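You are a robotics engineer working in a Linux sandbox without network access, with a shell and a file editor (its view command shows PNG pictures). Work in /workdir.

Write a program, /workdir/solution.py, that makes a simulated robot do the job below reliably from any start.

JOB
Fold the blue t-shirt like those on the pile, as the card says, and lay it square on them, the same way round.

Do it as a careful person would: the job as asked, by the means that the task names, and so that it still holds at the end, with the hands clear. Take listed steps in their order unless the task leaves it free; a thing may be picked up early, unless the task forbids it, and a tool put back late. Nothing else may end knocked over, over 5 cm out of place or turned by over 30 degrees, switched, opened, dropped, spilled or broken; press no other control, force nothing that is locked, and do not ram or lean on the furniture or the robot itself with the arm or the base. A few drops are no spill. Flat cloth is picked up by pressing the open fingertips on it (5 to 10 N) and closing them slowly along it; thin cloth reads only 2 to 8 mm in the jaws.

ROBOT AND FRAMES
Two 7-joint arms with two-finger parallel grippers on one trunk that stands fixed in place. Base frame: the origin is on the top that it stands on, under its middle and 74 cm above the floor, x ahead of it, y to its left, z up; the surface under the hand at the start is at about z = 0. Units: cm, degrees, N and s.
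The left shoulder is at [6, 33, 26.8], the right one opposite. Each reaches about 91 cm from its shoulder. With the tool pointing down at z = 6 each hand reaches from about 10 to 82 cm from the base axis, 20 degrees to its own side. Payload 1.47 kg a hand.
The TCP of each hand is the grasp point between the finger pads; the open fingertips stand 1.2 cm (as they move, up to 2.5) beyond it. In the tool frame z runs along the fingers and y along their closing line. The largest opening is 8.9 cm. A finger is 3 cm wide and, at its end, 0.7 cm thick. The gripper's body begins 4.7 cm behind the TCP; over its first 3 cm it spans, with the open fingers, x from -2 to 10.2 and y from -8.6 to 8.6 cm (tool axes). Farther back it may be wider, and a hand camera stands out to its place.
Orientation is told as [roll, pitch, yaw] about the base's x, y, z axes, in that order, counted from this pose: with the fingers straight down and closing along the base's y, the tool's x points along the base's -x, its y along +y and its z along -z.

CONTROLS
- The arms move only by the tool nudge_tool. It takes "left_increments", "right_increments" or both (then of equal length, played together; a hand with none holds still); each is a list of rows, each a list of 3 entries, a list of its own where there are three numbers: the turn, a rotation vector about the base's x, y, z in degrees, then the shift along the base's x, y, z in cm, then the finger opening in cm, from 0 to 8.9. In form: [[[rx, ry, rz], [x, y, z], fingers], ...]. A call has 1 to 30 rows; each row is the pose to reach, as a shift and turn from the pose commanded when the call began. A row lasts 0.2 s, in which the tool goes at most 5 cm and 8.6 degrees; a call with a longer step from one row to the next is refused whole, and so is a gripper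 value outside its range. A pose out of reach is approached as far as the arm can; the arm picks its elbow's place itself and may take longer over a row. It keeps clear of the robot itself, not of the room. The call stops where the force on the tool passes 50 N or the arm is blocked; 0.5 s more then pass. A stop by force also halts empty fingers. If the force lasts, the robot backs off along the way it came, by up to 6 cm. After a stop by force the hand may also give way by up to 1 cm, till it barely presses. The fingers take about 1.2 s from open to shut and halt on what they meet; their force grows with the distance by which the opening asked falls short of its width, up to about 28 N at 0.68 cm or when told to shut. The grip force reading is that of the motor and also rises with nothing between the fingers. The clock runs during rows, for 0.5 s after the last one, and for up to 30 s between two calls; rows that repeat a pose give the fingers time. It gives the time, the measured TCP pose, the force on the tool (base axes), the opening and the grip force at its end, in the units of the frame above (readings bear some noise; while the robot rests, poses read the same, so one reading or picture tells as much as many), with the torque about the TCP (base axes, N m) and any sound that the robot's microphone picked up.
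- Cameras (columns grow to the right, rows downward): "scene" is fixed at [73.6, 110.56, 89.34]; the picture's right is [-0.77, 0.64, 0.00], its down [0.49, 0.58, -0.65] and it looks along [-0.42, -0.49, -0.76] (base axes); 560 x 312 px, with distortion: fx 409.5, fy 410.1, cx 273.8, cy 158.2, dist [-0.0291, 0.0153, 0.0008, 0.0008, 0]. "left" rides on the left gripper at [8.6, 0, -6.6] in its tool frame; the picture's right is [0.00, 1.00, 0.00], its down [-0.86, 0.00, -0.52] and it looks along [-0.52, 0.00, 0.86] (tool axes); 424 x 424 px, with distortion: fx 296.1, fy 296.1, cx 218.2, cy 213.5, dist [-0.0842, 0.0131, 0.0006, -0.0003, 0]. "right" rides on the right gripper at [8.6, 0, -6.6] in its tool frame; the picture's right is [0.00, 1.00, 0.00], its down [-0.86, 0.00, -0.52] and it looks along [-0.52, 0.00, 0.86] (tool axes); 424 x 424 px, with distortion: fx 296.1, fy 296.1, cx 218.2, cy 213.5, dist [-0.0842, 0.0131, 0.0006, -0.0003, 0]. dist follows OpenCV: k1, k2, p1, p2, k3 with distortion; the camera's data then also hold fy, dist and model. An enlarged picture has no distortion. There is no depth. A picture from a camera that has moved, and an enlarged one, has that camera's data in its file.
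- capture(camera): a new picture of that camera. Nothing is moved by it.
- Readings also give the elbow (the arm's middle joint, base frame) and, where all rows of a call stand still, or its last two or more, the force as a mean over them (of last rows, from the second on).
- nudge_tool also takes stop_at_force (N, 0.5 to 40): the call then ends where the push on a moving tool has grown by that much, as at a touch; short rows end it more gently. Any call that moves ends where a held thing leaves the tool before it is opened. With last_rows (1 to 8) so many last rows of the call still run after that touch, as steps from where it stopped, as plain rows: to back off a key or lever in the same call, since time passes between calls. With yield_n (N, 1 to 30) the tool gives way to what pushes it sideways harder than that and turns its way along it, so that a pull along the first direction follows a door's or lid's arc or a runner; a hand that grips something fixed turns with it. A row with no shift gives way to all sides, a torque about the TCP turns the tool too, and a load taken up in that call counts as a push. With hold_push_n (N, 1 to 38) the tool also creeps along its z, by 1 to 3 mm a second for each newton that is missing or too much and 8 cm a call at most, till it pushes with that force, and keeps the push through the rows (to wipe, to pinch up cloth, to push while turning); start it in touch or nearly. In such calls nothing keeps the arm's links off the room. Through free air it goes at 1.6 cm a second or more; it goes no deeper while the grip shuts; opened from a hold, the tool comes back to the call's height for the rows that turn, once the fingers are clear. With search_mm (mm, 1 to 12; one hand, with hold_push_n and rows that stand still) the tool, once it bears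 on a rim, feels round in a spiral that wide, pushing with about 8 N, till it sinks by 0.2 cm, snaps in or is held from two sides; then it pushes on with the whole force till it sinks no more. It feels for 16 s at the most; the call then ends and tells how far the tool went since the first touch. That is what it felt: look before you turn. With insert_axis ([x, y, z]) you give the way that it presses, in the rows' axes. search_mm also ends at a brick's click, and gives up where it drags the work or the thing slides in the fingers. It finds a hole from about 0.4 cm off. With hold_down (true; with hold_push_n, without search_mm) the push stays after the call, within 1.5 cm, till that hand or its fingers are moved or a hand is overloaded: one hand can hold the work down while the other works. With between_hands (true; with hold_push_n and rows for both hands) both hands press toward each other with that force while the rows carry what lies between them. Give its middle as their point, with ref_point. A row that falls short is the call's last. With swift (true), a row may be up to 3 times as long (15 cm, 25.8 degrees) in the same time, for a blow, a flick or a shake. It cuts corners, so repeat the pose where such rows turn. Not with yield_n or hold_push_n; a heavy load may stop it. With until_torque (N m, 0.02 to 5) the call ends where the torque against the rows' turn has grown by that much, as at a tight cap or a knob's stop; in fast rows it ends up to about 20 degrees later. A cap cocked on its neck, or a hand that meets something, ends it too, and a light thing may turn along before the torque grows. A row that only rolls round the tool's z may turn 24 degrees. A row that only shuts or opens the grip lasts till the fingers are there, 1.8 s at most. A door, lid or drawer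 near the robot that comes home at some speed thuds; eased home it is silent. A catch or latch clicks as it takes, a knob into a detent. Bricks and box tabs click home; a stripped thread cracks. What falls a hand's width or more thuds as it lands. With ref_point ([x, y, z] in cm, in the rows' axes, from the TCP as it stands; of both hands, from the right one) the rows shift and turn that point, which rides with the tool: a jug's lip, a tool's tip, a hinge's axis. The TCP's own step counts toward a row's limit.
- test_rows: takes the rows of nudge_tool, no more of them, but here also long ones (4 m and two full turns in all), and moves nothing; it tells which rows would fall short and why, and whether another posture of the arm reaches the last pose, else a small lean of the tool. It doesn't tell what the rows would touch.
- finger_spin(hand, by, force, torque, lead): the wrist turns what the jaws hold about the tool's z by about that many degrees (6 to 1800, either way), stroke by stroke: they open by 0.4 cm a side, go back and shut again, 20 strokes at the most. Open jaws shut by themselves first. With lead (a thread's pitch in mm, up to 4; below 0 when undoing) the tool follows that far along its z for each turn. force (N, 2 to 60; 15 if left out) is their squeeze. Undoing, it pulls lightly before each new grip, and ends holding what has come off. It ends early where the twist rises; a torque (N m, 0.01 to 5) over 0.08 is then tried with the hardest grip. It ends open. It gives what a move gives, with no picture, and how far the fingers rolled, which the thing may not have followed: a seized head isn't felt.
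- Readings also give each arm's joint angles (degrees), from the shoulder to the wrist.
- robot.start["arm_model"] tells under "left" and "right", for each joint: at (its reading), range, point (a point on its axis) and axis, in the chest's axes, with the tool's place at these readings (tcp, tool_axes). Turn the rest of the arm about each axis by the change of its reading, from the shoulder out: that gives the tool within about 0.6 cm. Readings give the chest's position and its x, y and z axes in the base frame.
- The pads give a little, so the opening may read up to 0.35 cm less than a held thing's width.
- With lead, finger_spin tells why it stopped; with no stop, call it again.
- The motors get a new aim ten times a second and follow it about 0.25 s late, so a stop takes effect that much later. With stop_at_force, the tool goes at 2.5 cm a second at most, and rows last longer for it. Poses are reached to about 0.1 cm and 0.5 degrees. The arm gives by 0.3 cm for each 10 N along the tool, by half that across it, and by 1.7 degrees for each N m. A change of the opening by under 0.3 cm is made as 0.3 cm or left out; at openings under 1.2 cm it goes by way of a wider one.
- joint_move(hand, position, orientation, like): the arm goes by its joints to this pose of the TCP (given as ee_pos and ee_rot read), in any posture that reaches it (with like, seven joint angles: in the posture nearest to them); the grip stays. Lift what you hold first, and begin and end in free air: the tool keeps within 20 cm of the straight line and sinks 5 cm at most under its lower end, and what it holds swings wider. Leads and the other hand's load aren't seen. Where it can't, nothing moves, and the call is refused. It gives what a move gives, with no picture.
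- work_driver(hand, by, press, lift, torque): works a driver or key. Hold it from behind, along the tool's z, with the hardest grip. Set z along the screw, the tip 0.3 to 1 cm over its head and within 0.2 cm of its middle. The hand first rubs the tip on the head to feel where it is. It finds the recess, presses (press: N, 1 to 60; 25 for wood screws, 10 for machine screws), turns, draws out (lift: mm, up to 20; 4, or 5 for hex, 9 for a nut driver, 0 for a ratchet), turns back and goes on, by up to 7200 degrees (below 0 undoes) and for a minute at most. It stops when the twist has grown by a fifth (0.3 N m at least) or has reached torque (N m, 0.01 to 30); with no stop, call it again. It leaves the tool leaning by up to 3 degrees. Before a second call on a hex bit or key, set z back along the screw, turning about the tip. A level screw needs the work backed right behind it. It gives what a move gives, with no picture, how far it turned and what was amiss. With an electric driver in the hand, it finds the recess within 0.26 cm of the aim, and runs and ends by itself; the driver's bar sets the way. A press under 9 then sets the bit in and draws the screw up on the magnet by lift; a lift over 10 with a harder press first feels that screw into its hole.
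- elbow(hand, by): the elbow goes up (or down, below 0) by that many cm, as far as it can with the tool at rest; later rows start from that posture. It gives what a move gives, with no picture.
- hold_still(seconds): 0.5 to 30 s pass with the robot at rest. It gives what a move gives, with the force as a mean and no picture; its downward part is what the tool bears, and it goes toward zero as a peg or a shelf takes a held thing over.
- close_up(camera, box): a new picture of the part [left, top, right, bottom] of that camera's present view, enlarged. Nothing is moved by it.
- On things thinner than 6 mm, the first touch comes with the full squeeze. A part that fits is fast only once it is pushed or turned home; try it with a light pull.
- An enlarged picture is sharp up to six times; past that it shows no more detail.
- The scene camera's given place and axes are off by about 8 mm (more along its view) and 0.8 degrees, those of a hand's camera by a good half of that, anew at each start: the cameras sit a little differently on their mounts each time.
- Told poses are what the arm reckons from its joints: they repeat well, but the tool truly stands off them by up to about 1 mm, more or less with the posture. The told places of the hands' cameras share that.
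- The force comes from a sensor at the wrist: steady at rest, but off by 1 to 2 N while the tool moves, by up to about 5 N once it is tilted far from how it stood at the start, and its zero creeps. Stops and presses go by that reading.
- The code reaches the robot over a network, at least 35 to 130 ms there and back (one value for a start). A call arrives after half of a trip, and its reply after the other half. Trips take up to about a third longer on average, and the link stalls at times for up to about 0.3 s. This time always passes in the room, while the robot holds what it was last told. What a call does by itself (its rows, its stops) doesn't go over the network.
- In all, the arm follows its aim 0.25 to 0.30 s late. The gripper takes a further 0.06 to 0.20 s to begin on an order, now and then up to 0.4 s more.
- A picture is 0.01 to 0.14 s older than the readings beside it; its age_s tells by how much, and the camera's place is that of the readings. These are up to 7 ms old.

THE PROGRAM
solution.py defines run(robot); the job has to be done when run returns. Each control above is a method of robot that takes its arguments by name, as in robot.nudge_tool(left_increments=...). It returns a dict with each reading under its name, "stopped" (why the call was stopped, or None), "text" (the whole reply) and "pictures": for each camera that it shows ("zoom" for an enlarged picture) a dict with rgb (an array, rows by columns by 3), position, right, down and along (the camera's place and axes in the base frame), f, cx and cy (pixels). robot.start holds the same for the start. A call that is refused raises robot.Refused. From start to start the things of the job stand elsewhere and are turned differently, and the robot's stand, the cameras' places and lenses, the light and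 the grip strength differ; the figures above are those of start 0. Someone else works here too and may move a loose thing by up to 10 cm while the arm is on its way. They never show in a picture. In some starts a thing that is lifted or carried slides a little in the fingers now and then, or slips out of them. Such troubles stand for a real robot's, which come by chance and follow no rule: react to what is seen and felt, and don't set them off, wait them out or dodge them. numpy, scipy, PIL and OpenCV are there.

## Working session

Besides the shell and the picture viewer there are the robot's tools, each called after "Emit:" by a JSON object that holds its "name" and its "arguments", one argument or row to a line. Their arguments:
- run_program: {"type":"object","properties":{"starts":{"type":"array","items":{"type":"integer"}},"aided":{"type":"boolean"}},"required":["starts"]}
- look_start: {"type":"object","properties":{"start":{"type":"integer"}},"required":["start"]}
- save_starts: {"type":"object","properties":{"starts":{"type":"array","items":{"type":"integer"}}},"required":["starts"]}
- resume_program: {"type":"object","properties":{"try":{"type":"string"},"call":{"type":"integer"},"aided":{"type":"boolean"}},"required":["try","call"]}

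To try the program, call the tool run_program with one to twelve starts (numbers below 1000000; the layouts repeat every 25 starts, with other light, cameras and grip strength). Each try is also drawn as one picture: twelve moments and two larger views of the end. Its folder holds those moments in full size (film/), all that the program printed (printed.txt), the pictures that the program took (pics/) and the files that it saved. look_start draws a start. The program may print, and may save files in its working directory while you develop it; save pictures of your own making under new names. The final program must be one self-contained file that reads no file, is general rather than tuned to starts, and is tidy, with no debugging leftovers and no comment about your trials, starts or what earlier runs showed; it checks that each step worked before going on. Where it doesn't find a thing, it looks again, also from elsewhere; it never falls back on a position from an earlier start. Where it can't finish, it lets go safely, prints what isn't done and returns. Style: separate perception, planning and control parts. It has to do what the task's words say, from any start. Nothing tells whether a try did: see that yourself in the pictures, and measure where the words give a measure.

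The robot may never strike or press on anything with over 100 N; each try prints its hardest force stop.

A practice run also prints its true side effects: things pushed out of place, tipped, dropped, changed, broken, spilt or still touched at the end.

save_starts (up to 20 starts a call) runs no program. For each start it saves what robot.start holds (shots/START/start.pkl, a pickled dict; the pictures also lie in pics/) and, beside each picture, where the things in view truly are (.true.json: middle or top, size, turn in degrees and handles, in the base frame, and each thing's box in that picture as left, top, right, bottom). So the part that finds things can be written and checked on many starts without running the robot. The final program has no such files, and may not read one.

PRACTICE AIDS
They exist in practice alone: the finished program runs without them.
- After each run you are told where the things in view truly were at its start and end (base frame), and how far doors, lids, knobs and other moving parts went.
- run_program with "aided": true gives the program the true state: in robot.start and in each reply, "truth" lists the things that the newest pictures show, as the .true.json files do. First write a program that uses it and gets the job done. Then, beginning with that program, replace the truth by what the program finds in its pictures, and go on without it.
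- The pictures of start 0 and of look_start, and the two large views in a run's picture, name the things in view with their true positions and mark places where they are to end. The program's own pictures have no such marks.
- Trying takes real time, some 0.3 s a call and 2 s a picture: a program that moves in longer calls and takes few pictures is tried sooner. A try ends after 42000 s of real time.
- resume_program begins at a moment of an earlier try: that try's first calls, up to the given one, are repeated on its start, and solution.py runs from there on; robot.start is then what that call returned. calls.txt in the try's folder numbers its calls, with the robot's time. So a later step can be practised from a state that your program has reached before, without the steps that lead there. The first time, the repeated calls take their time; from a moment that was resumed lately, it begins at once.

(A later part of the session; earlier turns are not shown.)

```bash
cd /workdir; cat src/a_base.py src/b_sight.py
```

```text
import numpy as np
import cv2
from scipy import ndimage, optimize
from scipy.spatial.transform import Rotation

HANDS = ("left", "right")
UP = np.array([0.0, 0.0, 1.0])
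PILE_TOP = 3.9
PILE_HALF = np.array([18.3, 14.3])
PRINT_ON_PILE = np.array([2.1, -0.3])

# The open shirt: x across it from its middle line, y from the collar to the hem.
SHOULDER = np.array([13.7, 3.1])
SLEEVE_TIP = np.array([36.7, 15.0])
HEM_CORNER = np.array([23.7, 67.5])
SHOULDER_LINE = np.array([[0, 1.8], [4.0, 1.4], [7.7, 0.0], [10.0, 1.8], SHOULDER, [22.0, 5.9], SLEEVE_TIP])
PRINT_DEPTH = 19.0
SHOULDER_GRIP = np.array([15.0, 5.6])
FOLD_HALF = 14.2
FOLD_GRIP = 15.2
STRIP_WIDTH = 27.3
FOLD_LENGTH = 35.2
FOLD_LOSS = 7.5
FOLDED_SIZE = np.array([36.0, 29.0])

WIDE = 8.9
ATTEMPTS = 12
TIME_LIMIT = 2200.0
BED_LENGTH = 84.0
LOADING_GAP = 35.5
MAST_ROOM = 13.5
TAIL_DRAG = np.array([3.0, -30.0])


class Trouble(Exception):
    """A step did not work."""


class TimeUp(Exception):
    """The job has taken too long to try again."""


def unit(v):
    v = np.asarray(v, float)
    return v / (np.linalg.norm(v) + 1e-9)


def distance(a, b):
    return float(np.linalg.norm(np.asarray(a) - b))


def heading(degrees):
    return np.array([np.cos(np.radians(degrees)), np.sin(np.radians(degrees))])


def bearing(v):
    return float(np.degrees(np.arctan2(v[1], v[0])))


def wrap(degrees, period=360.0):
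    return (degrees + period / 2) % period - period / 2


def at(xy, z):
    return np.array([xy[0], xy[1], z], float)


def spin(degrees):
    return Rotation.from_euler("z", degrees, degrees=True)


class Placement:
    """A place and a turn in the table's plane."""

    def __init__(self, origin, angle):
        self.origin = np.asarray(origin, float)
        self.angle = float(angle)
        self.axes = np.array([heading(angle), heading(angle + 90)])

    def outer(self, points):
        return np.asarray(points, float) @ self.axes + self.origin

    def inner(self, points):
        return (np.asarray(points, float) - self.origin) @ self.axes.T

    def turned(self, degrees):
        return Placement(self.origin, self.angle + degrees)

    def toward(self, goal, share):
        return Placement(self.origin + share * (goal.origin - self.origin),
                         self.angle + share * wrap(goal.angle - self.angle))


# ---------------------------------------------------------------- perception

def balanced(rgb):
    """The picture without its colour cast, so that the pale table top comes out grey."""
    light = rgb.sum(-1)
    pale = np.median(rgb[light >= np.percentile(light, 70)], axis=0) + 1
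    return np.ascontiguousarray(rgb * pale.mean() / pale)


class Picture:
    """A camera picture with its geometry, turned into the working frame.

    The bias is how far the camera sees things shifted, toward the picture's top and left."""

    def __init__(self, data, to_frame, bias=(0.0, 0.0)):
        self.rgb = balanced(np.asarray(data["rgb"], np.float32))
        self.position = to_frame.apply(np.array(data["position"], float))
        self.axes = to_frame.apply(np.array([data["right"], data["down"], data["along"]], float))
        self.position -= spin(bearing(self.axes[0]) + 90).apply(at(bias, 0))
        self.focal = np.array([data["f"], data.get("fy", data["f"])], float)
        self.centre = np.array([data["cx"], data["cy"]], float)
        self.dist = np.array(data.get("dist", np.zeros(5)), float)

    def project(self, points):
        seen = (np.asarray(points, float) - self.position) @ self.axes.T
        depth = np.maximum(seen[..., 2], 1e-3)
        x, y = seen[..., 0] / depth, seen[..., 1] / depth
        r2 = np.minimum(x * x + y * y, 2.0)
        k1, k2, p1, p2, k3 = self.dist
        gain = 1 + r2 * (k1 + r2 * (k2 + r2 * k3))
        bent = np.stack([x * gain + 2 * p1 * x * y + p2 * (r2 + 2 * x * x),
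                         y * gain + p1 * (r2 + 2 * y * y) + 2 * p2 * x * y], -1)
        return np.where((r2 < 2.0)[..., None], bent * self.focal + self.centre, -1e4)

    def colours(self, points):
        """Colours at a grid of points; black where the picture does not show them."""
        pixels = self.project(points).astype(np.float32)
        return cv2.remap(self.rgb, pixels[..., 0], pixels[..., 1], cv2.INTER_LINEAR)


def lattice(x_range, y_range, step):
    xs, ys = np.arange(*x_range, step), np.arange(*y_range, step)
    return np.stack(np.meshgrid(xs, ys, indexing="ij"), -1)


def raised(xy, z):
    return np.concatenate([xy, np.broadcast_to(z, xy.shape[:-1])[..., None]], -1)


def blueness(rgb):
    return (rgb[..., 2] - rgb[..., 0]) / (rgb[..., 2] + rgb[..., 0] + 12.0)


def is_blue(rgb):
    return blueness(rgb) > 0.215


def is_yellow(rgb):
    return (blueness(rgb) < -0.25) & (rgb[..., 1] > 0.65 * rgb[..., 0])


def robust_line(t, values, tolerance=0.4, steepest=0.3):
    """Slope, offset and inlier count of the line that most of the samples lie on."""
    t, values = np.asarray(t, float), np.asarray(values, float)
    if len(t) < 8:
        return 0.0, 0.0, 0
    picks = np.linspace(0, len(t) - 1, min(len(t), 16)).astype(int)
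    best = np.zeros(len(t), bool)
    for i in picks:
        for j in picks[picks > i]:
            slope = (values[j] - values[i]) / (t[j] - t[i] + 1e-9)
            near = abs(values - values[i] - slope * (t - t[i])) < tolerance
            if abs(slope) < steepest and near.sum() > best.sum():
                best = near
    if best.sum() < 4:
        return 0.0, 0.0, 0
    slope, offset = np.polyfit(t[best], values[best], 1)
    return slope, offset, int(best.sum())


def find_prints(rgb, xy, step):
    """Chest prints in a top view: origin on the yellow sign, x toward the lettering under it."""
    blue = is_blue(rgb)
    labels, count = ndimage.label(ndimage.binary_closing(is_yellow(rgb), iterations=2))
    prints = []
    for index in range(1, count + 1):
        sign = labels == index
        if not 12 < sign.sum() * step ** 2 < 45:
            continue
        middle = xy[sign].mean(0)
        radii = np.linalg.norm(xy - middle, axis=-1)
        ring = (radii > 5) & (radii < 10)
        if blue[ring].mean() < 0.6:
            continue
        cloth = np.median(rgb[ring & blue], axis=0)
        pale = (blueness(rgb) < 0.68 * blueness(cloth)) & (rgb[..., 0] > 1.15 * cloth[0])
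        letters = xy[pale & (radii < 10.5) & ~ndimage.binary_dilation(sign, iterations=3)]
        lines = [(abs(Placement(middle, angle).inner(letters) - [4.7, 0]) < [2.0, 9.0]).all(1)
                 for angle in range(0, 360, 5)]
        letters = letters[max(lines, key=np.sum)]
        if len(letters) * step ** 2 < 8:
            continue
        normal = np.linalg.eigh(np.cov(letters.T))[1][:, 0]
        prints.append(Placement(middle, bearing(normal * np.sign(normal @ (letters.mean(0) - middle)))))
    return prints


def side_of(picture, frame, outward, span, reach, height):
    """Turn and distance of a straight side of something blue, going outward from the frame's origin."""
    side = frame.turned(outward)
    grid = lattice(reach, span, 0.15)
    rgb = picture.colours(raised(side.outer(grid), height))
    bare = ~is_blue(rgb)
    first = bare.argmax(0)
    good = bare.any(0) & (first > 0)
    slope, offset, count = robust_line(grid[0, good, 1], grid[first[good], 0, 0], 0.3)
    return -np.degrees(np.arctan(slope)), offset, count / grid.shape[1]


def find_pile(picture, near=None):
    """The top shirt of the pile: origin in its middle, x from the collar to the fold."""
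    xy = lattice((-20, 110), (-70, 110), 0.3) if near is None else near + lattice((-30, 30), (-50, 50), 0.3)
    for mark in sorted(find_prints(picture.colours(raised(xy, PILE_TOP)), xy, 0.3), key=lambda m: -m.origin[1]):
        rough = Placement(mark.outer(-PRINT_ON_PILE), mark.angle)
        sides = [side_of(picture, rough, 90, (-14, 10), (10, 19), PILE_TOP),
                 side_of(picture, rough, -90, (-10, 14), (10, 19), PILE_TOP),
                 side_of(picture, rough, 0, (-11, 11), (13, 22), PILE_TOP)]
        turns = [turn for turn, _, share in sides if share > 0.5]
        if len(turns) >= 2:
            mark = Placement(mark.origin, mark.angle + np.mean(turns))
            return Placement(mark.outer(-PRINT_ON_PILE), mark.angle)
    return None


def find_edge(picture, frame, reach, span):
    """Where the pale table top ends in the frame's x direction: origin on that edge, x pointing off the table."""
    grid = lattice(reach, span, 0.25)
    rgb = picture.colours(raised(frame.outer(grid), 0.0))
    shown = ndimage.binary_erosion(rgb.sum(-1) > 0, iterations=9, border_value=1)
    rgb = cv2.GaussianBlur(rgb, (0, 0), 1.0)
    light = rgb.sum(-1)
    usable = shown[4:-4] & (blueness(rgb[:-8]) < 0.14) & (blueness(rgb[8:]) < 0.28)
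    drop = np.where(usable, (light[:-8] - light[8:]) / (light[:-8] + light[8:] + 1), 0) > 0.18
    steep = np.where(drop & (np.cumsum(np.cumsum(drop, 0) > 0, 0) < 10), light[3:-5] - light[5:-3], 0)
    good = steep.max(0) > 0
    slope, offset, count = robust_line(grid[0, good, 1], grid[steep.argmax(0)[good] + 4, 0, 0])
    if count < 50:
        return None
    return Placement(frame.outer([offset, 0]), frame.angle - np.degrees(np.arctan(slope)))


def free_run(picture, frame, reach):
    """How far the bare table top is seen to go on in the frame's x direction."""
    grid = lattice(reach, (-10, 10), 0.5)
    light = np.median(picture.colours(raised(frame.outer(grid), 0.0)).sum(-1), axis=1)
    beyond = np.append(light[:-1] < 0.78 * light[:4].mean(), True)
    return grid[beyond.argmax(), 0, 0]


def disc(radius):
    return cv2.getStructuringElement(cv2.MORPH_ELLIPSE, (2 * radius + 1, 2 * radius + 1))


class TopView:
    """What a picture shows of a stretch of the table, as seen from straight above."""

    STEP = 0.25

    def __init__(self, picture, edge, stretch, height):
        self.xy = lattice((edge - 52, edge + 2), stretch, self.STEP)
        self.rgb = picture.colours(raised(self.xy, height))

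    def cloth(self):
        """The largest blue thing."""
        blue = is_blue(self.rgb)
        if blue.any():
            blue = ndimage.binary_opening(blue & (self.rgb[..., 2] > 0.4 * np.median(self.rgb[blue, 2])), disc(1))
        labels, count = ndimage.label(ndimage.binary_closing(blue | is_yellow(self.rgb), disc(2)))
        sizes = np.bincount(labels.ravel())[1:]
        if count == 0 or sizes.max() * self.STEP ** 2 < 100:
            raise Trouble("the shirt is not in view")
        return Outline(self, ndimage.binary_fill_holes(labels == 1 + sizes.argmax()))


class Outline:
    """The shape of the shirt on the table."""

    def __init__(self, view, mask):
        self.view, self.mask = view, mask
        self.points = view.xy[mask]
        self.rim = view.xy[mask & ~ndimage.binary_erosion(mask)]
        self.depths = view.STEP * (ndimage.distance_transform_edt(mask) - ndimage.distance_transform_edt(~mask))

    def shows_print(self):
        return (is_yellow(self.view.rgb) & self.mask).sum() * self.view.STEP ** 2 > 4

    def chest_print(self):
        for mark in find_prints(self.view.rgb, self.view.xy, self.view.STEP):
            if self.depth([mark.origin])[0] > 5:
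                return mark
        raise Trouble("the folded shirt does not show its front")

    def depth(self, points):
        """How far points lie inside the outline; below zero outside."""
        index = (np.asarray(points, float) - self.view.xy[0, 0]) / self.view.STEP
        return ndimage.map_coordinates(self.depths, np.moveaxis(index, -1, 0), order=1, mode="nearest")

    def inward(self, xy):
        """The way from that spot into the cloth."""
        nearest = np.argsort(np.linalg.norm(self.points - xy, axis=1))[:1200]
        return unit(self.points[nearest].mean(0) - xy)

    def corners(self, radius=4.5):
        """Points of the outline that stick out."""
        contours = cv2.findContours(self.mask.astype(np.uint8), cv2.RETR_EXTERNAL, cv2.CHAIN_APPROX_NONE)[0]
        columns, rows = max(contours, key=len)[:, 0].T
        window = disc(int(radius / self.view.STEP)).astype(np.float32)
        fills = cv2.filter2D(self.mask.astype(np.float32), -1, window / window.sum(),
                             borderType=cv2.BORDER_CONSTANT)[rows, columns]
        found = []
        for index in np.argsort(fills):
            point = self.view.xy[rows[index], columns[index]]
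            if found and fills[index] > 0.42:
                break
            if all(np.linalg.norm(point - other.origin) > radius for other in found):
                behind = self.points[np.linalg.norm(self.points - point, axis=1) < radius].mean(0)
                found.append(Corner(point, bearing(point - behind), 360 * fills[index]))
        return found

    def reach(self, frame, outward, span):
        """For lines side by side, how far the shirt reaches from the frame's origin in that direction."""
        grid = lattice((-10, 80), span, 0.25)
        inside = self.depth(frame.turned(outward).outer(grid)) > 0
        return grid[0, :, 1], np.where(inside, grid[..., 0], grid[0, 0, 0]).max(0)

    def extent(self, frame, outward, line):
        return float(np.median(self.reach(frame, outward, (line - 1, line + 1))[1]))

    def side(self, frame, outward, span):
        """The straight side in that direction: origin on it, x pointing away from the shirt."""
        slope, offset, count = robust_line(*self.reach(frame, outward, span), tolerance=0.8)
        if count == 0:
            raise Trouble("the shirt has no straight side there")
        looking = frame.turned(outward)
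        return Placement(looking.outer([offset, 0]), looking.angle - np.degrees(np.arctan(slope)))


class Corner(Placement):
    """A corner of the shirt's outline, with x pointing outward; its width is an angle."""

    def __init__(self, origin, angle, width):
        super().__init__(origin, angle)
        self.width = width


def along(line, spacing=1.0):
    lengths = np.concatenate([[0], np.cumsum(np.linalg.norm(np.diff(line, axis=0), axis=1))])
    steps = np.arange(0, lengths[-1], spacing)
    return np.stack([np.interp(steps, lengths, line[:, 0]), np.interp(steps, lengths, line[:, 1])], -1)


def find_hem(outline, beyond):
    """The two corners of a straight side as long as the hem that lies along the table, past that x."""
    corners = [corner for corner in outline.corners() if corner.origin[0] > beyond]
    pairs = [(a, b) for a in corners for b in corners
             if 38.5 < distance(a.origin, b.origin) < 52 and abs(bearing(b.origin - a.origin) - 90) < 25
             and abs(outline.depth(along(np.array([a.origin, b.origin])))).max() < 3.5]
    return min(pairs, key=lambda pair: pair[0].width + pair[1].width, default=None)


def find_shoulder(outline, tip):
    """Place of the shirt if that corner is a sleeve's tip, with its shoulder and the collar lying flat before it."""
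    seam = SLEEVE_TIP - SHOULDER
    ring = tip + np.linalg.norm(seam) * heading(np.arange(-75.0, -135.0, -0.5)).T
    turn = Placement([0, 0], bearing(tip - ring[(outline.depth(ring) > 0).argmax()]) - bearing(seam))
    shirt = Placement(tip - turn.outer(SLEEVE_TIP), turn.angle)
    return shirt if abs(outline.depth(shirt.outer(along(SHOULDER_LINE[1:])))).max() < 2.5 else None


def find_collar(outline, guess, widths):
    """Place of the shirt by its collar and shoulders, which show that far to either side, and the worst miss."""
    marks = np.concatenate([along(SHOULDER_LINE)[:0:-1] * [-1, 1], along(SHOULDER_LINE)])
    marks = marks[(marks[:, 0] > widths[0]) & (marks[:, 0] < widths[1])]

    def best_at(angle, origins):
        misses = abs(outline.depth(origins[:, None] + Placement([0, 0], angle).outer(marks)))
        costs = np.minimum(misses, 1.5).mean(1)
        return costs.min(), Placement(origins[costs.argmin()], angle), misses[costs.argmin()].max()

    for reach, turn in ((10.0, 16.0), (1.0, 2.0)):
        origins = guess.origin + lattice((-reach, reach), (-reach, reach), reach / 16).reshape(-1, 2)
        _, guess, miss = min((best_at(guess.angle + offset, origins) for offset in np.linspace(-turn, turn, 17)),
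                             key=lambda found: found[0])
    return guess, float(miss)


def find_sleeve_tip(outline, shirt, edge):
    """How far out and down the outer sleeve's tip lies. A square corner that overhangs the edge is told by its width."""
    points = shirt.inner(outline.points)
    points = points[points[:, 1] < 24]
    reach = points[:, 0].max()
    cap = points[points[:, 0] > reach - 3.0, 1]
    overhangs = shirt.outer([reach, cap.mean()])[0] > edge + 0.5
    return reach + overhangs * np.clip(np.ptp(cap) / 2 - 3.0, 0, 3), cap.mean()


def sideways_shift(before, after, strip, stretch):
    """How far that stretch of the strip has moved across between two pictures of a fixed camera; 0 if it is hidden."""
    grid = lattice((-24, 24), stretch, 0.2)
    half = len(grid) // 2

    def sides(picture):
        bare = ~ndimage.binary_closing(is_blue(picture.colours(raised(strip.outer(grid), 0.7))), np.ones((9, 1)))
        return 0.2 * np.array([-bare[half::-1].argmax(0), bare[half:].argmax(0)])

    first, second = sides(before), sides(after)
    inner, outer = second - first
    shown = (abs(outer - inner) < 2.2) & (abs(first[1] - first[0] - 2 * FOLD_HALF) < 4)
    return float(np.median((inner + outer)[shown]) / 2) if shown.mean() > 0.2 else 0.0


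class OpenShirt(Placement):
    """The shirt with its inner side folded in: origin in the middle of the collar, y toward the middle of the hem."""

    def __init__(self, outline, bed):
        self.outline = outline
        self.collar, self.miss = find_collar(outline, bed, (-11, 18))
        self.hem = outline.side(bed, 90, (-16, 4))
        outwardness = bed.inner(outline.points).sum(1)
        self.corner = outline.points[outwardness > outwardness.max() - 0.5].mean(0)
        super().__init__(self.collar.origin, bearing(self.corner - self.collar.origin) - bearing(HEM_CORNER))


class Strip(Placement):
    """The shirt with both sides folded in: origin in the middle of the collar, y toward the middle of the hem."""

    def __init__(self, outline, bed):
        self.outline = outline
        self.collar, self.miss = find_collar(outline, bed, (-10, 9))
        down = bed.inner(outline.points)[:, 1]
        self.hem = outline.points[abs(down - down.max() + 8) < 3].mean(0)
        super().__init__(self.collar.origin, bearing(self.hem - self.collar.origin) - 90)

    def sides(self, downs):
        """How far the inner and the outer side lie from the middle line, that far down from the collar."""
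        return np.array([[self.outline.extent(self, 180, -down), self.outline.extent(self, 0, down)] for down in downs])


class Parcel(Placement):
    """The folded shirt: origin in its middle, x from the collar to the fold."""

    def __init__(self, outline):
        mark = outline.chest_print()

        def box(frame):
            return np.percentile(frame.inner(outline.rim), [0.5, 99.5], axis=0)

        frame = min((mark.turned(turn) for turn in np.arange(-10, 10, 0.5)),
                    key=lambda frame: np.percentile(abs(frame.inner(outline.rim)[:, None] - box(frame)).min((1, 2)), 65))
        low, high = box(frame)
        super().__init__(frame.outer((low + high) / 2), frame.angle)
        self.size = high - low
        self.outline = outline
        self.mark = Placement(self.inner(mark.origin), mark.angle - self.angle)

    def shows_collar(self):
        """Whether both points of the collar lie as far from the chest print as on a flat shirt."""
        chest = Placement(self.outer(self.mark.origin), self.angle + self.mark.angle)
        return min(self.outline.reach(chest, 180, span)[1].max() for span in ((-9, -5), (5, 9))) > PRINT_DEPTH - 2.5

    def bulge(self):
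        """By how much any part sticks out beyond the general line of its side."""
        reaches = [self.outline.reach(self, outward, (-half, half))[1]
                   for outward, half in ((0, 12), (90, 14), (-90, 14))]
        return max(np.percentile(reach, 96) - np.median(reach) for reach in reaches)

    def placed_on(self, pile, stack):
        """Where it lies in the outline of the stack, which it makes up together with that of the pile."""
        mark = stack.chest_print()
        turn = Placement([0, 0], mark.angle - self.mark.angle)
        guess = np.array([*(mark.origin - turn.outer(self.mark.origin)), turn.angle])

        def misses(change):
            pose = guess + change
            own = self.outline.depth(self.outer(Placement(pose[:2], pose[2]).inner(stack.rim)))
            return np.append(np.maximum(own, pile.depth(stack.rim)), change * [2.0, 2.0, 0.5])

        pose = guess + optimize.least_squares(misses, np.zeros(3), loss="soft_l1").x
        return Placement(pose[:2], pose[2])
```

```bash
cd /workdir; cat src/c_plan.py src/d_control.py
```

```text
# ------------------------------------------------------------------ planning

class Aim:
    """Where a hand's shut fingertips go. Yaw is the side that its camera stands out to;
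    lean points to where the wrist stands and is as long as the tilt in degrees."""

    FIELDS = ("tip", "yaw", "opening", "lean")

    def __init__(self, tip=None, yaw=None, opening=None, lean=None):
        self.tip = None if tip is None else np.asarray(tip, float)
        self.lean = None if lean is None else np.zeros(2) + lean
        self.yaw, self.opening = yaw, opening

    def after(self, last):
        return Aim(*[getattr(last if getattr(self, name) is None else self, name) for name in self.FIELDS])

    def toward(self, other, share):
        return Aim(*[(1 - share) * getattr(self, name) + share * getattr(other, name) for name in self.FIELDS])


def both(left, right, **pace):
    return {"left": left, "right": right, **pace}


def other(hand):
    return HANDS[1 - HANDS.index(hand)]


def excess(amount):
    return max(0.0, float(amount))


class Site:
    """The table, with x toward its front edge and y along that edge toward the pile and on to the table's end."""

    def __init__(self, edge, end, pile, shoulders):
        self.edge, self.end = edge, end
        self.home = self.pile = pile
        self.shoulders = {hand: shoulders[hand][:2] for hand in HANDS}
        self.mast = -0.25 * (self.shoulders["left"] + self.shoulders["right"])
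        self.feet = np.array([self.mast, *self.shoulders.values()])
        self.bed = self.plan_bed()
        self.clearing = self.plan_clearing()
        self.stand = self.plan_stand()
        self.parking = self.plan_parking()

    def crowding(self, hand, xy):
        """By how much a hand there lacks room from the robot itself."""
        limits = ((self.shoulders[hand], 21.0), (self.shoulders[other(hand)], 15.0), (self.mast, MAST_ROOM))
        return sum(excess(limit - distance(xy, centre)) for centre, limit in limits)

    def room(self, points):
        """How near the robot's feet come to those points."""
        return np.linalg.norm(np.reshape(points, (-1, 1, 2)) - self.feet, axis=-1).min()

    def rubbing(self, line):
        return excess(7.0 - self.room(along(line)))

    def plan_bed(self):
        """Where the open shirt lies: along the table's edge, the collar away from the pile."""
        def cost(bed):
            spots = (("right", (-13, 6)), ("right", (12, 0)), ("left", (-13, 65)), ("left", (-12.5, 4)))
            rubbing = self.rubbing(bed.outer([[-FOLD_HALF - 1, 2], [-FOLD_HALF - 1, HEM_CORNER[1]]]))
            return (3 * sum(self.crowding(hand, bed.outer(spot)) for hand, spot in spots) + 12 * rubbing
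                    + 2.5 * bed.origin[0] + 0.1 * abs(bed.origin[1] + BED_LENGTH - self.home.origin[1]))

        return min((Placement([self.edge - inset, y], 0) for inset in np.arange(23.5, 26.1, 0.5)
                    for y in np.arange(min(12.0, self.end - BED_LENGTH - 3), -30, -0.5)), key=cost)

    def plan_parking(self):
        """Where the pile waits while the shirt needs the room."""
        clear = self.bed.origin[1] + BED_LENGTH
        if self.home.origin[1] > clear + 1:
            return self.home
        lane = max(self.home.origin[0] + 0.7, self.loading(self.stand).origin[0])
        return Placement([lane, min(clear + 3.5, self.end - 3)], 0)

    def plan_clearing(self):
        """Where the shirt is lifted by the right hand and its tail is within the left one's reach."""
        def cost(spot):
            return (self.crowding("left", spot - [10, 0]) + self.crowding("right", spot + TAIL_DRAG)
                    + excess(distance(spot, self.shoulders["right"]) - 66) + excess(spot[1] - self.bed.origin[1] - 48)
                    + 0.1 * abs(spot[1] - self.bed.origin[1] - 37))

        return min((np.array([self.edge - 20, y]) for y in range(-10, 60)), key=cost)

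    def plan_stand(self):
        """Where the folded shirt lies ready, so that both hands can draw it onto the pile beside it."""
        def cost(stand):
            pile = self.loading(stand)
            stretch = excess(distance(pile.outer([15.5, 12]), self.shoulders["right"]) - 76)
            rubbing = (self.rubbing(stand.outer([[-18, 8], [-18, -8], [-15, -14.5], [18, -14.5]]))
                       + self.rubbing(pile.outer([[-19.5, -14], [-19.5, 30]])))
            crowding = (self.crowding("right", stand.outer([3, -4])) + self.crowding("left", stand.outer([-9, 12]))
                        + self.crowding("left", pile.outer([-7, 12])))
            shift = pile.origin - self.home.origin
            return (stretch + 4 * (rubbing + crowding + excess(0.7 - shift[0])) + 0.5 * excess(shift[0] - 2)
                    + 0.1 * abs(shift[1]) + 0.15 * abs(pile.angle - self.home.angle))

        return min((Placement([self.edge - inset, y], angle) for inset in np.arange(18.5, 25)
                    for y in range(-20, 25) for angle in (0, 3, 6)), key=cost)

    @staticmethod
    def loading(parcel):
        """Where the pile has to be for a folded shirt that lies there."""
        return Placement(parcel.outer([0, LOADING_GAP]), parcel.angle)

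    @property
    def pile_start(self):
        return self.pile.outer(PILE_HALF * [[1, -1], [-1, -1]])[:, 1].min()

    def free_spot(self):
        """Where there is room to put the shirt down."""
        return np.array([self.edge - 21, min(self.clearing[1] - 5, self.pile_start - 19)])

    def floor(self, xy):
        """The highest thing that fingers can meet there."""
        return PILE_TOP if (abs(self.pile.inner(xy[:2])) - PILE_HALF).max() < 2.0 else 0.0

    def above(self, xy, height):
        return at(xy, self.floor(xy) + height)

    def rest(self, hand):
        """Where a hand waits, out of the other's way."""
        x, y = self.shoulders[hand]
        tip = [x + 22, y + 42, 46] if hand == "left" else [x + 31, min(y + 4, self.stand.origin[1] - 26), 35]
        return Aim(tip, 45, WIDE, 0)

    @staticmethod
    def lookout(xy, height, yaw=0.0):
        """Where the left hand's camera looks down on that spot."""
        return Aim(at(xy, height), yaw, WIDE, -18 * heading(yaw))

    def overview(self, hand):
        """Where that hand's camera sees all of the open shirt."""
        if hand == "left":
            return Aim([self.edge - 21, self.bed.origin[1] + 40, 56], 0, WIDE, [-18, 7])
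        return Aim([self.edge - 21, self.bed.origin[1] + 22, 52], 0, WIDE, [-18, -14])

    def grip(self, hand, xy, closing, opening=3.5):
        """A pinch on the table with the fingers closing along that bearing and the camera away from the arm."""
        xy = np.array([min(xy[0], self.edge - 1.7 - abs(heading(closing)[0])), xy[1]])
        outward = bearing(xy - self.shoulders[hand]) - (20 if hand == "right" else 0)
        return Aim(self.above(xy, 0), outward + wrap(closing + 90 - outward, 180), opening, 0)

    def corner_grip(self, hand, corner, closing=None):
        return self.grip(hand, corner.outer([-1.9, 0]), corner.angle if closing is None else closing, 4.0)


def loose_end(outline, site):
    """The corner of a heap that most clearly is an end of the shirt."""
    return min(outline.corners(3.0), key=lambda corner: corner.width + 90 * (corner.origin[0] > site.edge - 1))


def tail_end(outline):
    """The corner that trailed last; of two that lie about as far, the one farther in on the table."""
    corners = outline.corners()
    farthest = max(corners, key=lambda corner: corner.origin[1])
    rivals = [corner for corner in corners if corner.origin[1] > farthest.origin[1] - 9 and corner.width < 135]
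    return min(rivals + [farthest], key=lambda corner: corner.origin[0])


def holding_up(site, width, slope=0.0):
    """The hands that far apart before the table's edge, the line between them rising to the left by that angle."""
    run, rise = width / 2 * heading(slope)
    middle = np.array([site.edge + 3, site.bed.origin[1] + 39, 56 - 0.6 * rise])
    return both(Aim(middle + [0, run, rise], 90, lean=0), Aim(middle - [0, run, rise], 90 - slope, lean=0))


def laying_path(site, span, overreach):
    """Held by a shoulder and the hem, the shirt hangs out before the table and is then drawn onto it over the edge.

    The overreach is how much farther out from the shirt's middle the hem is held; that part is laid back over it."""
    def held(x, z, hem=(0.0, 1.0), lean=0.0, **pace):
        y = site.bed.origin[1] + SHOULDER_GRIP[1]
        out, rise = overreach * np.array(hem)
        return both(Aim([x + out, y + np.sqrt(span ** 2 - out ** 2 - rise ** 2), z + rise], 90, lean=[lean, 0]),
                    Aim([x, y, z], 90, lean=0), **pace)

    fold = site.bed.origin[0] - FOLD_HALF + 1.5
    path = [held(site.edge + 8, 50), {"rows": 3}, held(site.edge + 7, 22), held(site.edge + 4, 5),
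            held(fold + 8, 4.5, (0, 1.4), 8, speed=15), held(fold, 2.0, (0, 1.8), 14, speed=12)]
    if overreach:
        path += [held(fold, 1.8, hem, lean, speed=12) for hem, lean in (((0, 1), 14), ((0.6, 0.6), 7), ((0.85, 0.1), 0))]
    return path


def turning_over(shirt, spots, folds):
    """Arcs that take the held spots of the shirt over its outer fold line."""
    path = []
    for angle in (50, 90, 130, 180):
        station = {"speed": 15.0, "rows": 3}
        for hand, (across, down) in spots.items():
            flap = (across - folds[hand] - 0.8) * heading(angle)
            station[hand] = Aim(at(shirt.outer([folds[hand] + 0.8 + flap[0], down]), max(2.2, 0.9 * flap[1] + 0.7)))
        path.append(station)
    return path


def rolling_over(shirt, spot, tip):
    """A low arc that takes the sleeve, held at that spot short of its tip, over the outer fold line."""
    across, down = spot
    end = 0.8 * (tip - across) - 5.4
    return [{"right": Aim(at(shirt.outer([across + share * (end - across), down]), height)), "speed": 13.0}
            for share, height in ((0.08, 6), (0.4, 10), (0.72, 9), (0.94, 5.5), (1.0, 3))]


def turning_path(site, start, goal):
    """Places on the folded shirt's way, with its turn made clear of the robot's feet and the table's edge."""
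    def cost(spot):
        return (excess(31 - site.room(spot)) + 0.5 * excess(spot[0] - site.edge + 23)
                + 0.1 * (distance(start.origin, spot) + distance(spot, goal.origin)))

    spot = min(goal.origin + lattice((-8, 1), (0, 40), 1.0).reshape(-1, 2), key=cost)
    if abs(wrap(goal.angle - start.angle)) < 20:
        return [start, start.toward(goal, 1.0)]
    turning = [Placement(spot, start.toward(goal, share).angle) for share in (0.05, 0.35, 0.7, 1.04)]
    return [start, *turning, Placement(goal.origin, turning[-1].angle)]


def next_push(site):
    """The side of the pile to push on, as the way from its middle to that side, and how far to move it."""
    pile = site.pile
    shift = pile.inner(site.home.origin)
    axis = int(abs(shift[1]) > min(3.0, abs(shift[0])))
    shift[1 - axis] = np.clip(shift[1 - axis], -0.15 * abs(shift[axis]), 0.15 * abs(shift[axis]))
    side = -np.sign(shift[axis]) * PILE_HALF[axis] * pile.axes[axis]
    shift = shift @ pile.axes
    if site.rubbing(pile.outer(-PILE_HALF) + np.array([[0, 0], shift])):
        shift[0] = max(shift[0], 0.0)
    return side, shift


def shoulder_spots(site, strip):
    """Where the hands take the strip by its shoulders: as near its sides as the robot's mast allows."""
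    def spot(across):
        return np.array([across, 1.9 - strip.outline.extent(strip, -90, across)])

    inner, outer = strip.sides([7])[0] - [1.9, 1.6]
    shift = min(np.arange(0, 2.6, 0.25),
                key=lambda shift: excess(MAST_ROOM - distance(strip.outer(spot(shift - inner)), site.mast)))
    return both(spot(shift - inner), spot(outer))


def folding_line(site, strip, middle, travel):
    """Where the lifted shoulders are drawn back to, so that the hands can carry them all the way over."""
    def cost(line):
        inner, outer = line.outer([[-FOLD_HALF, 0], [FOLD_HALF, 0]])
        left, right = site.shoulders["left"], site.shoulders["right"]
        onward = travel * line.axes[1]
        crowding = (excess(7.5 - distance(inner, site.mast)) + excess(14 - distance(inner, right))
                    + excess(16 - distance(outer, right)))
        strain = excess(distance(outer + onward, right) - 74) + excess(20.5 - distance(inner + onward, left))
        return 4 * crowding + strain + 0.3 * abs(line.origin - middle).sum()

    origins = [middle + [x, y] @ strip.axes for x in range(0, 6) for y in range(-32, 0)]
    return min((Placement(origin, bearing(strip.hem - origin) - 90) for origin in origins), key=cost)


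def two_handed(frame, spots, height, lean, speed):
    """Both hands at their spots in that frame, leaning along its y."""
    return {**{hand: Aim(at(frame.outer(spot), height), frame.angle, lean=lean * frame.axes[1])
               for hand, spot in spots.items()}, "speed": speed}


def drawing_back(start, line, spots):
    """The shoulders are raised, drawn taut and taken back to the folding line."""
    taut = {hand: spot * [1.03, 1] for hand, spot in spots.items()}
    return [two_handed(start, taut, 5, 10, 12), two_handed(start.toward(line, 0.1), taut, 15, 45, 12),
            two_handed(line, taut, 17, 45, 12)]


def carrying_over(site, line, spots, travel):
    """The shoulders go over to the hem, so high that the half that lies on the table is not dragged along."""
    def held(gone, height, lean, speed):
        turned = {hand: spot * [1, 1 - 2 * gone / travel] + [0, gone] for hand, spot in spots.items()}
        return two_handed(line, turned, height, lean, speed)

    landing = 25 if line.inner(site.shoulders["left"])[1] < travel else 8
    return [held(12, 17, 65, 18), held(travel - 26, 17.5, 35, 18), held(travel - 8.5, 18.5, landing, 18), {"rows": 2},
            held(travel - 2.5, 10, landing, 12), held(travel, 2, landing, 12)]


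def stroking_collar(parcel, height):
    """Two fingertips side by side brush from the chest out over the collar."""
    def aim(beyond, z):
        return {"left": Aim(at(parcel.outer(parcel.mark.origin - [beyond, 0]), z), parcel.angle + 180, 6.5, 0)}

    return [aim(5, 12), aim(5, 5), *[{**aim(beyond, height), "speed": 9.0} for beyond in (8, 20)], aim(21, 12)]


def towing(parcel, pile, spots):
    """The held side is raised so high that little of the shirt rubs on the pile, and is laid on the pile's far side."""
    def short_of_pile(back):
        return Placement(pile.outer([0, -back]), pile.angle)

    places = ((parcel, 8), (parcel.toward(pile, 0.25), 17), (parcel.toward(pile, 0.55), 19),
              (short_of_pile(7.5), 18), (short_of_pile(3.5), 11), (short_of_pile(1.7), PILE_TOP + 2.2))
    return [two_handed(frame, spots, height, 8, 13) for frame, height in places]


# ------------------------------------------------------------------- control

class Arms:
    """Both arms, moved by their fingertips in the working frame."""

    FINGER = 2.5
    HAND_LENGTH = 27.2
    WRIST_OFFSET = 7.6
    WRIST_RANGE = (19.0, 62.5)

    def __init__(self, robot):
        self.robot = robot
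        self.state = robot.start
        self.model = robot.start["arm_model"]
        self.aims = {}
        self.camera_bias = {}
        self.set_frame(0.0)

    def set_frame(self, angle):
        for aim in self.aims.values():
            aim.tip = spin(self.angle - angle).apply(aim.tip)
            aim.lean = spin(self.angle - angle).apply(at(aim.lean, 0))[:2]
            aim.yaw += self.angle - angle
        self.angle = angle
        self.to_base = spin(angle)
        chest = np.array(self.state["chest position"])
        self.shoulders = {hand: spin(-angle).apply(chest + self.model[hand]["point"][0]) for hand in HANDS}

    def call(self, name, **arguments):
        try:
            reply = getattr(self.robot, name)(**arguments)
        except self.robot.Refused as refusal:
            raise Trouble(f"{name} was refused: {refusal}")
        if "left_ee_pos" in reply:
            self.state = reply
        return reply

    def picture(self, camera):
        data = self.call("capture", camera=camera)["pictures"][camera]
        return Picture(data, self.to_base.inv(), self.camera_bias.get(camera, (0.0, 0.0)))

    def measured(self, hand):
        return (np.array(self.state[hand + "_ee_pos"], float),
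                Rotation.from_euler("xyz", self.state[hand + "_ee_rot"], degrees=True))

    def tip(self, hand):
        position, turn = self.measured(hand)
        return self.to_base.inv().apply(position - self.FINGER * turn.apply(UP))

    def force(self, hand):
        return self.to_base.inv().apply(self.state[hand + "_wrist_force"])

    def holds(self, hand, thickness=0.09):
        return self.aims[hand].opening == 0 and self.state[hand + "_opening"] > thickness

    def contorted(self, hand):
        angles = self.state[hand + "_joint angles"]
        return max(abs(angles[2]), abs(angles[4])) > 25

    def azimuth(self, hand, xy):
        return bearing(self.to_base.apply(at(xy, 0) - self.shoulders[hand])) - self.angle

    def leaning(self, hand, aim):
        """The hand's turn: as asked, but leaning as far as the arm's reach and the trunk demand."""
        turn = Rotation.from_rotvec(np.cross(UP, at(aim.lean, 0)), degrees=True) * spin(aim.yaw + 180)
        ahead = at(heading(-self.angle), 0)
        own_side = self.to_base.apply(aim.tip)[1] * (1 if hand == "left" else -1)
        lacking = np.interp(own_side, (-3, 4), (15, 7)) - (aim.tip + self.HAND_LENGTH * turn.apply(UP)) @ ahead
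        crowding = np.clip(lacking / self.HAND_LENGTH, 0, 0.7)
        turn = Rotation.from_rotvec(np.cross(UP, ahead) * np.arcsin(crowding)) * turn
        offset = aim.tip - self.shoulders[hand]
        hinge = np.cross(unit(at(offset, 0)), UP)
        angles = np.radians(np.arange(-40, 110, 0.5))
        backs = Rotation.from_rotvec(angles[:, None] * hinge).apply(turn.apply(UP))
        wrists = offset + self.HAND_LENGTH * backs + self.WRIST_OFFSET * np.cross(hinge, backs)
        stretch = np.linalg.norm(wrists, axis=1)
        excess = np.maximum(0, np.maximum(self.WRIST_RANGE[0] - stretch, stretch - self.WRIST_RANGE[1]))
        excess += np.maximum(0, 12.0 - wrists @ unit(at(offset, 0)))
        return Rotation.from_rotvec(angles[np.argmin(excess + 5.0 * abs(angles))] * hinge) * turn

    def levelled(self, hand, aim):
        """The aim, turned as little as it takes for both fingertips of a leaning hand to touch."""
        def cost(yaw):
            tilt = abs(self.leaning(hand, Aim(yaw=yaw, lean=0).after(aim)).apply([0, 1, 0])[2])
            return 1000 * max(0.0, tilt - 0.1) + abs(yaw - aim.yaw)

        return Aim(yaw=min(aim.yaw + np.arange(-90, 91, 10), key=cost)).after(aim)

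    def pose(self, hand, aim):
        turn = self.to_base * self.leaning(hand, aim)
        return self.to_base.apply(aim.tip) + self.FINGER * turn.apply(UP), turn

    def swing(self, hand, aim):
        """Take an empty hand there by its joints, elbow up and wrist in the middle of its range."""
        position, turn = self.pose(hand, aim)
        sense = np.sign(self.model[hand]["axis"][0][2])
        azimuth = self.azimuth(hand, aim.tip)
        like = [sense * (azimuth + self.angle), -15, 0, 90, 0, 80, sense * wrap(azimuth - aim.yaw)]
        self.call("joint_move", hand=hand, position=position.tolist(),
                  orientation=turn.as_euler("xyz", degrees=True).tolist(), like=[float(q) for q in like])
        self.aims[hand] = aim

    def relax(self, hand):
        """Bring the arm back to its usual posture, if it finds a way there."""
        try:
            self.swing(hand, self.aims[hand])
        except Trouble:
            pass

    def leg(self, starts, goals, speed, least_rows):
        """Poses from the starts to the goals, one a row, within the limits of a row."""
        longest = max(np.linalg.norm(goals[hand].tip - starts[hand].tip) for hand in goals)
        count = max(least_rows, int(np.ceil(longest / (0.2 * speed))))

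        def poses(share):
            aims = {hand: starts[hand].toward(goals[hand], share) for hand in goals}
            return {hand: (*self.pose(hand, aim), aim.opening) for hand, aim in aims.items()}

        rows, last = [], poses(0.0)
        for index in range(1, count + 1):
            following = poses(index / count)
            turns = {hand: (following[hand][1] * last[hand][1].inv()).as_rotvec() for hand in goals}
            parts = int(np.ceil(max(max(np.linalg.norm(following[hand][0] - last[hand][0]) / 4.8,
                                        np.degrees(np.linalg.norm(turns[hand])) / 8.0, 0.1) for hand in goals)))
            for share in np.arange(1, parts + 1) / parts:
                rows.append({hand: ((1 - share) * last[hand][0] + share * following[hand][0],
                                    Rotation.from_rotvec(share * turns[hand]) * last[hand][1],
                                    following[hand][2]) for hand in goals})
            last = following
        return rows

    def move(self, *stations, **options):
        """Go through the stations: dicts of an Aim for each hand that moves, with speed (cm/s) or rows."""
        hands = [hand for hand in HANDS if any(hand in station for station in stations)]
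        aims, rows = {hand: self.aims[hand] for hand in hands}, []
        for station in stations:
            goals = {hand: station.get(hand, Aim()).after(aims[hand]) for hand in hands}
            rows += self.leg(aims, goals, station.get("speed", 22.0), station.get("rows", 1))
            aims = goals
        origins = {hand: self.measured(hand) for hand in hands}
        stopped = None
        while rows and not stopped:
            rows = self.lead_in(origins, rows[0]) + rows
            batch, rows = rows[:30], rows[30:]
            increments = {hand + "_increments": [
                [(row[hand][1] * origins[hand][1].inv()).as_rotvec(degrees=True).tolist(),
                 (row[hand][0] - origins[hand][0]).tolist(), float(np.clip(row[hand][2], 0, WIDE))]
                for row in batch] for hand in hands}
            stopped = self.call("nudge_tool", **increments, **options)["stopped"]
            for hand in hands:
                on_track = distance(self.measured(hand)[0], batch[-1][hand][0]) < 0.8
                origins[hand] = batch[-1][hand][:2] if on_track else self.measured(hand)
        for hand in hands:
            astray = stopped or np.linalg.norm(self.tip(hand) - aims[hand].tip) > 1.5
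            self.aims[hand] = Aim(self.tip(hand)).after(aims[hand]) if astray else aims[hand]
        return stopped

    @staticmethod
    def lead_in(origins, row):
        """Rows that bridge the gap if the hands stand too far from the first row."""
        turns = {hand: (row[hand][1] * turn.inv()).as_rotvec() for hand, (_, turn) in origins.items()}
        parts = int(np.ceil(max(max(np.linalg.norm(row[hand][0] - origins[hand][0]) / 4.98,
                                    np.degrees(np.linalg.norm(turns[hand])) / 8.55) for hand in origins)))
        return [{hand: (position + (row[hand][0] - position) * index / parts,
                        Rotation.from_rotvec(turns[hand] * index / parts) * turn, row[hand][2])
                 for hand, (position, turn) in origins.items()} for index in range(1, parts)]
```

```bash
cd /workdir; cat dev/dbg.py dev/f1.py dev/lg.sh dev/mk.sh dev/r1.py; ls runs/032_start29 runs/032_start29/pics | head -80; ls -la runs/032_start*/printed.txt
```

```text
# ---- development only
import time, pickle, json, os, traceback
np.set_printoptions(precision=1,suppress=True,linewidth=200)
def log(*a): print(*a,file=open('log.txt','a'))
_call=Arms.call
DEV={}
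def _dcall(s,name,**k):
    t=time.time(); s.n=getattr(s,'n',0)+1; DEV['arms']=s
    try: r=_call(s,name,**k)
    except Trouble as e:
        log(f'#{s.n} REFUSED',e); raise
    if name in('capture','close_up'):
        out=[]
        for th in r.get('truth') or []:
            if th['name']=='blue t-shirt':
                s.P=P=s.to_base.inv().apply(np.array(th['own_corners']+[th['neck']])); out+=['TRUTH',*P,'open',th['lies_open'],'top',th['top_z'],{k:v for k,v in th.items() if k not in('name','centre','corners','top_z','own_corners','lies_open','neck','box')} or '']
            elif th['name'].startswith('folded') and th['centre'][2]>2: out+=['PILE',s.to_base.inv().apply(th['centre'])[:2],round(wrap(th['yaw']-90-s.angle,180),1)]
        log(f"#{s.n} pic {k.get('camera')}",*out)
    else:
        extra=[l for l in r['text'].split('\n') if 'reach' in l or 'short' in l or 'sound' in l or 'heard' in l]
        log(f"#{s.n} {name[:5]} real {time.time()-t:.0f} t={s.state['clock']}",*[f"| {h[0]} {s.tip(h)} F{s.force(h)} o{s.state[h+'_opening']} q{[int(q) for q in s.state[h+'_joint angles']]}" for h in HANDS if h+'_increments' in k or k.get('hand')==h],(r.get('stopped') or '')[:110],*extra)
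    return r
Arms.call=_dcall
def fmt(o):
    if isinstance(o,Placement): return f"<{o.origin} {o.angle:.1f} {getattr(o,'size','')}{round(getattr(o,'width',0)) or ''}>"
    if isinstance(o,Aim): return f"Aim({o.tip} y{o.yaw and round(o.yaw)})"
    if isinstance(o,(tuple,list)): return '('+' '.join(fmt(x) for x in o)+')'
    if isinstance(o,dict): return ' '.join(k[0]+':'+fmt(v) for k,v in o.items())
    if isinstance(o,float): return f'{o:.1f}'
    return str(o) if isinstance(o,(str,int,np.ndarray)) else ''
def enc(o):
    if isinstance(o,dict): return {k:enc(v) for k,v in o.items()}
    if isinstance(o,list): return [enc(v) for v in o]
    if type(o).__name__ in globals() and hasattr(o,'__dict__') and not isinstance(o,Rotation): return ('@'+type(o).__name__,enc(o.__dict__))
    return o
def dec(o):
    if isinstance(o,tuple) and len(o)==2 and isinstance(o[0],str) and o[0][0]=='@':
        x=object.__new__(globals()[o[0][1:]]); x.__dict__.update(dec(o[1])); return x
    if isinstance(o,dict): return {k:dec(v) for k,v in o.items()}
    if isinstance(o,list): return [dec(v) for v in o]
    return o
def _wrap(name,f,job=False):
    def g(*a,**k):
        if job:
            j=a[0]; n=getattr(j.arms,'n',0); log('>>',name,fmt(a[1:])); DEV['step']=name if name not in('pinch','look','slide') else DEV.get('step')
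            if name not in('pinch','look','slide'): pickle.dump(enc(dict(angle=j.arms.angle,aims=j.arms.aims,site=j.site,n=n,bias=j.arms.camera_bias)),open(f'ck_{n:03d}_{name}.pkl','wb'))
        try: r=f(*a,**k)
        except Exception as e:
            log('!!',name,repr(e)[:150]); raise
        if fmt(r): log('  =',name,fmt(r))
        if name in('open_out','fold_outer_side'): prof(r)
        return r
    return g
for _n in list(vars(Job)):
    if _n[0]!='_' and callable(getattr(Job,_n)) and _n not in('go','carry','touch','release','look','view_from','mind_time','look_at_pile','look_at_stack','held_spots','look_at_heap','withdraw'): setattr(Job,_n,_wrap(_n,getattr(Job,_n),True))
for _n in 'find_pile find_edge find_collar loose_end tail_end find_hem find_shoulder folding_line free_run sideways_shift next_push find_sleeve_tip'.split():
    if _n in globals(): globals()[_n]=_wrap(_n,globals()[_n])
_pi=Parcel.__init__
def _dpi(p,o): _pi(p,o); log('  parcel',fmt(p),'mark',fmt(p.mark),'collar',p.shows_collar())
Parcel.__init__=_dpi
Parcel.bulge=_wrap('bulge',Parcel.bulge)
Parcel.placed_on=_wrap('placed_on',Parcel.placed_on)
_shirt=TopView.cloth
def _dshirt(v,*a,**k):
    o=None
    try: o=_shirt(v,*a,**k); return o
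    finally:
        A=DEV['arms']; np.savez_compressed(f"top_{A.n:03d}_{DEV['step']}.npz",rgb=v.rgb.astype(np.uint8),o=v.xy[0,0],mask=o.mask if o else is_blue(v.rgb),P=getattr(A,'P',np.zeros((0,3))))
TopView.cloth=_dshirt
_carry=Job.carry
def _dcarry(j,*st,**k):
    try: _carry(j,*st,**k)
    finally:
        if DEV['step'] in FILM: j.arms.picture('scene')
Job.carry=_dcarry
FILM=('stack',);FILM0=('turn_over','lay_out','fold_outer_side','fold_outer_sleeve','fold_across','stack_by_fold','stack_by_sides','stack')
def restore(job,d,ck):
    import glob
    c=dec(pickle.load(open(f'/workdir/runs/{d}/{ck}.pkl','rb')))
    job.arms.set_frame(c['angle']); job.arms.aims=c['aims']; job.site=c['site']; job.arms.camera_bias=c.get('bias',{'left':np.array([0.8,0])}); job.arms.n=c['n']; DEV['arms']=job.arms
def prof(s):
    vs=range(6,66,6); sd=Strip.sides(s,vs); log('  frame',fmt(s),'miss',round(s.miss,1),'len',s.outline.extent(s,90,0),'corner',s.inner(s.corner) if hasattr(s,'corner') else ''); log('  inner',sd[:,0]); log('  outer',sd[:,1]); log('  width',sd.sum(1)); return s
def check(j):
    DEV['step']='check'; s=j.site
    TopView(j.view_from(Site.lookout(s.pile.origin,50)),s.edge,s.pile.origin[1]+np.array([-40,30]),4.5).cloth()
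ATTEMPTS=3; TIME_LIMIT=420
_run=run
_survey=Job.survey
def _s(j):
    _survey(j); s=j.site; log('site',s.edge,fmt(s.pile),fmt(s.bed)); log('end',s.end,'park',fmt(s.parking),'clear',s.clearing,'stand',fmt(s.stand),'bias',j.arms.camera_bias)
Job.survey=_s
def run(robot):
    log(time.ctime())
    try: _run(robot)
    except Exception: log(traceback.format_exc()[-900:])
    DEV['arms'].picture('scene'); log('END',time.ctime())
#!/bin/bash
sed -e 's/ q\[[^]]*\]//g' -e 's/stopped in row \([0-9]*\) (\([a-z]*\) hand): the force on the tool changed.*/TOUCH/' -e 's/  */ /g' -e 's/\[ /[/g' -e 's/ \]/]/g' -e 's/nudge real/n/' /workdir/runs/$1/log.txt | cut -c1-${2:-200}
#!/bin/bash
cd /workdir
cat src/[a-e]_*.py dev/dbg.py $1 > solution.py
python -c "exec(open('solution.py').read())"; python -m pyflakes solution.py 2>/dev/null; date
def run(robot):
    j=Job(robot); log(time.ctime()); restore(j,'026_start13','ck_129_stack'); s=j.site; a=j.arms; e=s.edge
    log('site',s.edge,fmt(s.pile),fmt(s.bed)); DEV['step']='x'
    try:
        bare=j.look_at_stack(PILE_TOP)
        parcel=Parcel(j.look(1.5,Site.lookout(s.stand.origin+[0,6],48))); log(fmt(parcel))
        j.stack(parcel); j.square_up(parcel,bare); a.picture('scene')
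        j.push_pile_home(); j.look_at_stack(5.1)
        a.picture('scene')
    except Exception: log(traceback.format_exc()[-600:])
    log('END',time.ctime())
runs/032_start29:
calls.txt
ck_000_survey.pkl
ck_008_attempt.pkl
ck_008_fold_and_stack.pkl
ck_008_slide_pile.pkl
ck_020_open_out.pkl
ck_024_take_end.pkl
ck_028_take_by_side.pkl
ck_028_take_tail.pkl
ck_036_spread.pkl
ck_038_drape.pkl
ck_049_spread.pkl
ck_051_drape.pkl
ck_059_spread.pkl
ck_061_lay_out.pkl
ck_067_turn_over.pkl
ck_072_spread.pkl
ck_074_lay_out.pkl
ck_080_fold_outer_side.pkl
ck_086_fold_outer_sleeve.pkl
ck_098_fold_across.pkl
ck_112_finish_parcel.pkl
ck_114_turn_round.pkl
ck_130_slide_pile.pkl
ck_148_stack.pkl
ck_155_check_stack.pkl
ck_158_push_pile_home.pkl
ck_158_tidy_up.pkl
film
film.png
log.txt
pics
printed.txt
solution.py
top_022_open_out.npz
top_024_open_out.npz
top_033_take_tail.npz
top_043_drape.npz
top_056_drape.npz
top_067_lay_out.npz
top_080_lay_out.npz
top_089_fold_outer_sleeve.npz
top_098_fold_outer_sleeve.npz
top_114_finish_parcel.npz
top_121_turn_round.npz
top_130_turn_round.npz
top_148_slide_pile.npz
top_158_check_stack.npz

runs/032_start29/pics:
000_left.json
000_left.png
000_right.json
000_right.png
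000_scene.json
000_scene.png
004_left.json
004_left.png
006_left.json
006_left.png
009_left.json
009_left.png
010_left.json
010_left.png
013_left.json
013_left.png
023_left.json
023_left.png
025_left.json
025_left.png
027_left.json
027_left.png
030_left.json
030_left.png
042_left.json
042_left.png
056_right.json
056_right.png
074_right.json
-rw-r--r-- 1 agent agent 126 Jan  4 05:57 runs/032_start27/printed.txt
-rw-r--r-- 1 agent agent 134 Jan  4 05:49 runs/032_start29/printed.txt
-rw-r--r-- 1 agent agent 134 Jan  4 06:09 runs/032_start30/printed.txt
-rw-r--r-- 1 agent agent 120 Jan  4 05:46 runs/032_start32/printed.txt
-rw-r--r-- 1 agent agent   0 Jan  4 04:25 runs/032_start34/printed.txt
-rw-r--r-- 1 agent agent 134 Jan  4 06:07 runs/032_start37/printed.txt
-rw-r--r-- 1 agent agent   0 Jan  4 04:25 runs/032_start39/printed.txt
-rw-r--r-- 1 agent agent   0 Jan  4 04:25 runs/032_start41/printed.txt
-rw-r--r-- 1 agent agent   0 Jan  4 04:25 runs/032_start42/printed.txt
-rw-r--r-- 1 agent agent 195 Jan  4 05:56 runs/032_start43/printed.txt
-rw-r--r-- 1 agent agent 134 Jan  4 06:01 runs/032_start45/printed.txt
-rw-r--r-- 1 agent agent 133 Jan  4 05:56 runs/032_start49/printed.txt
```

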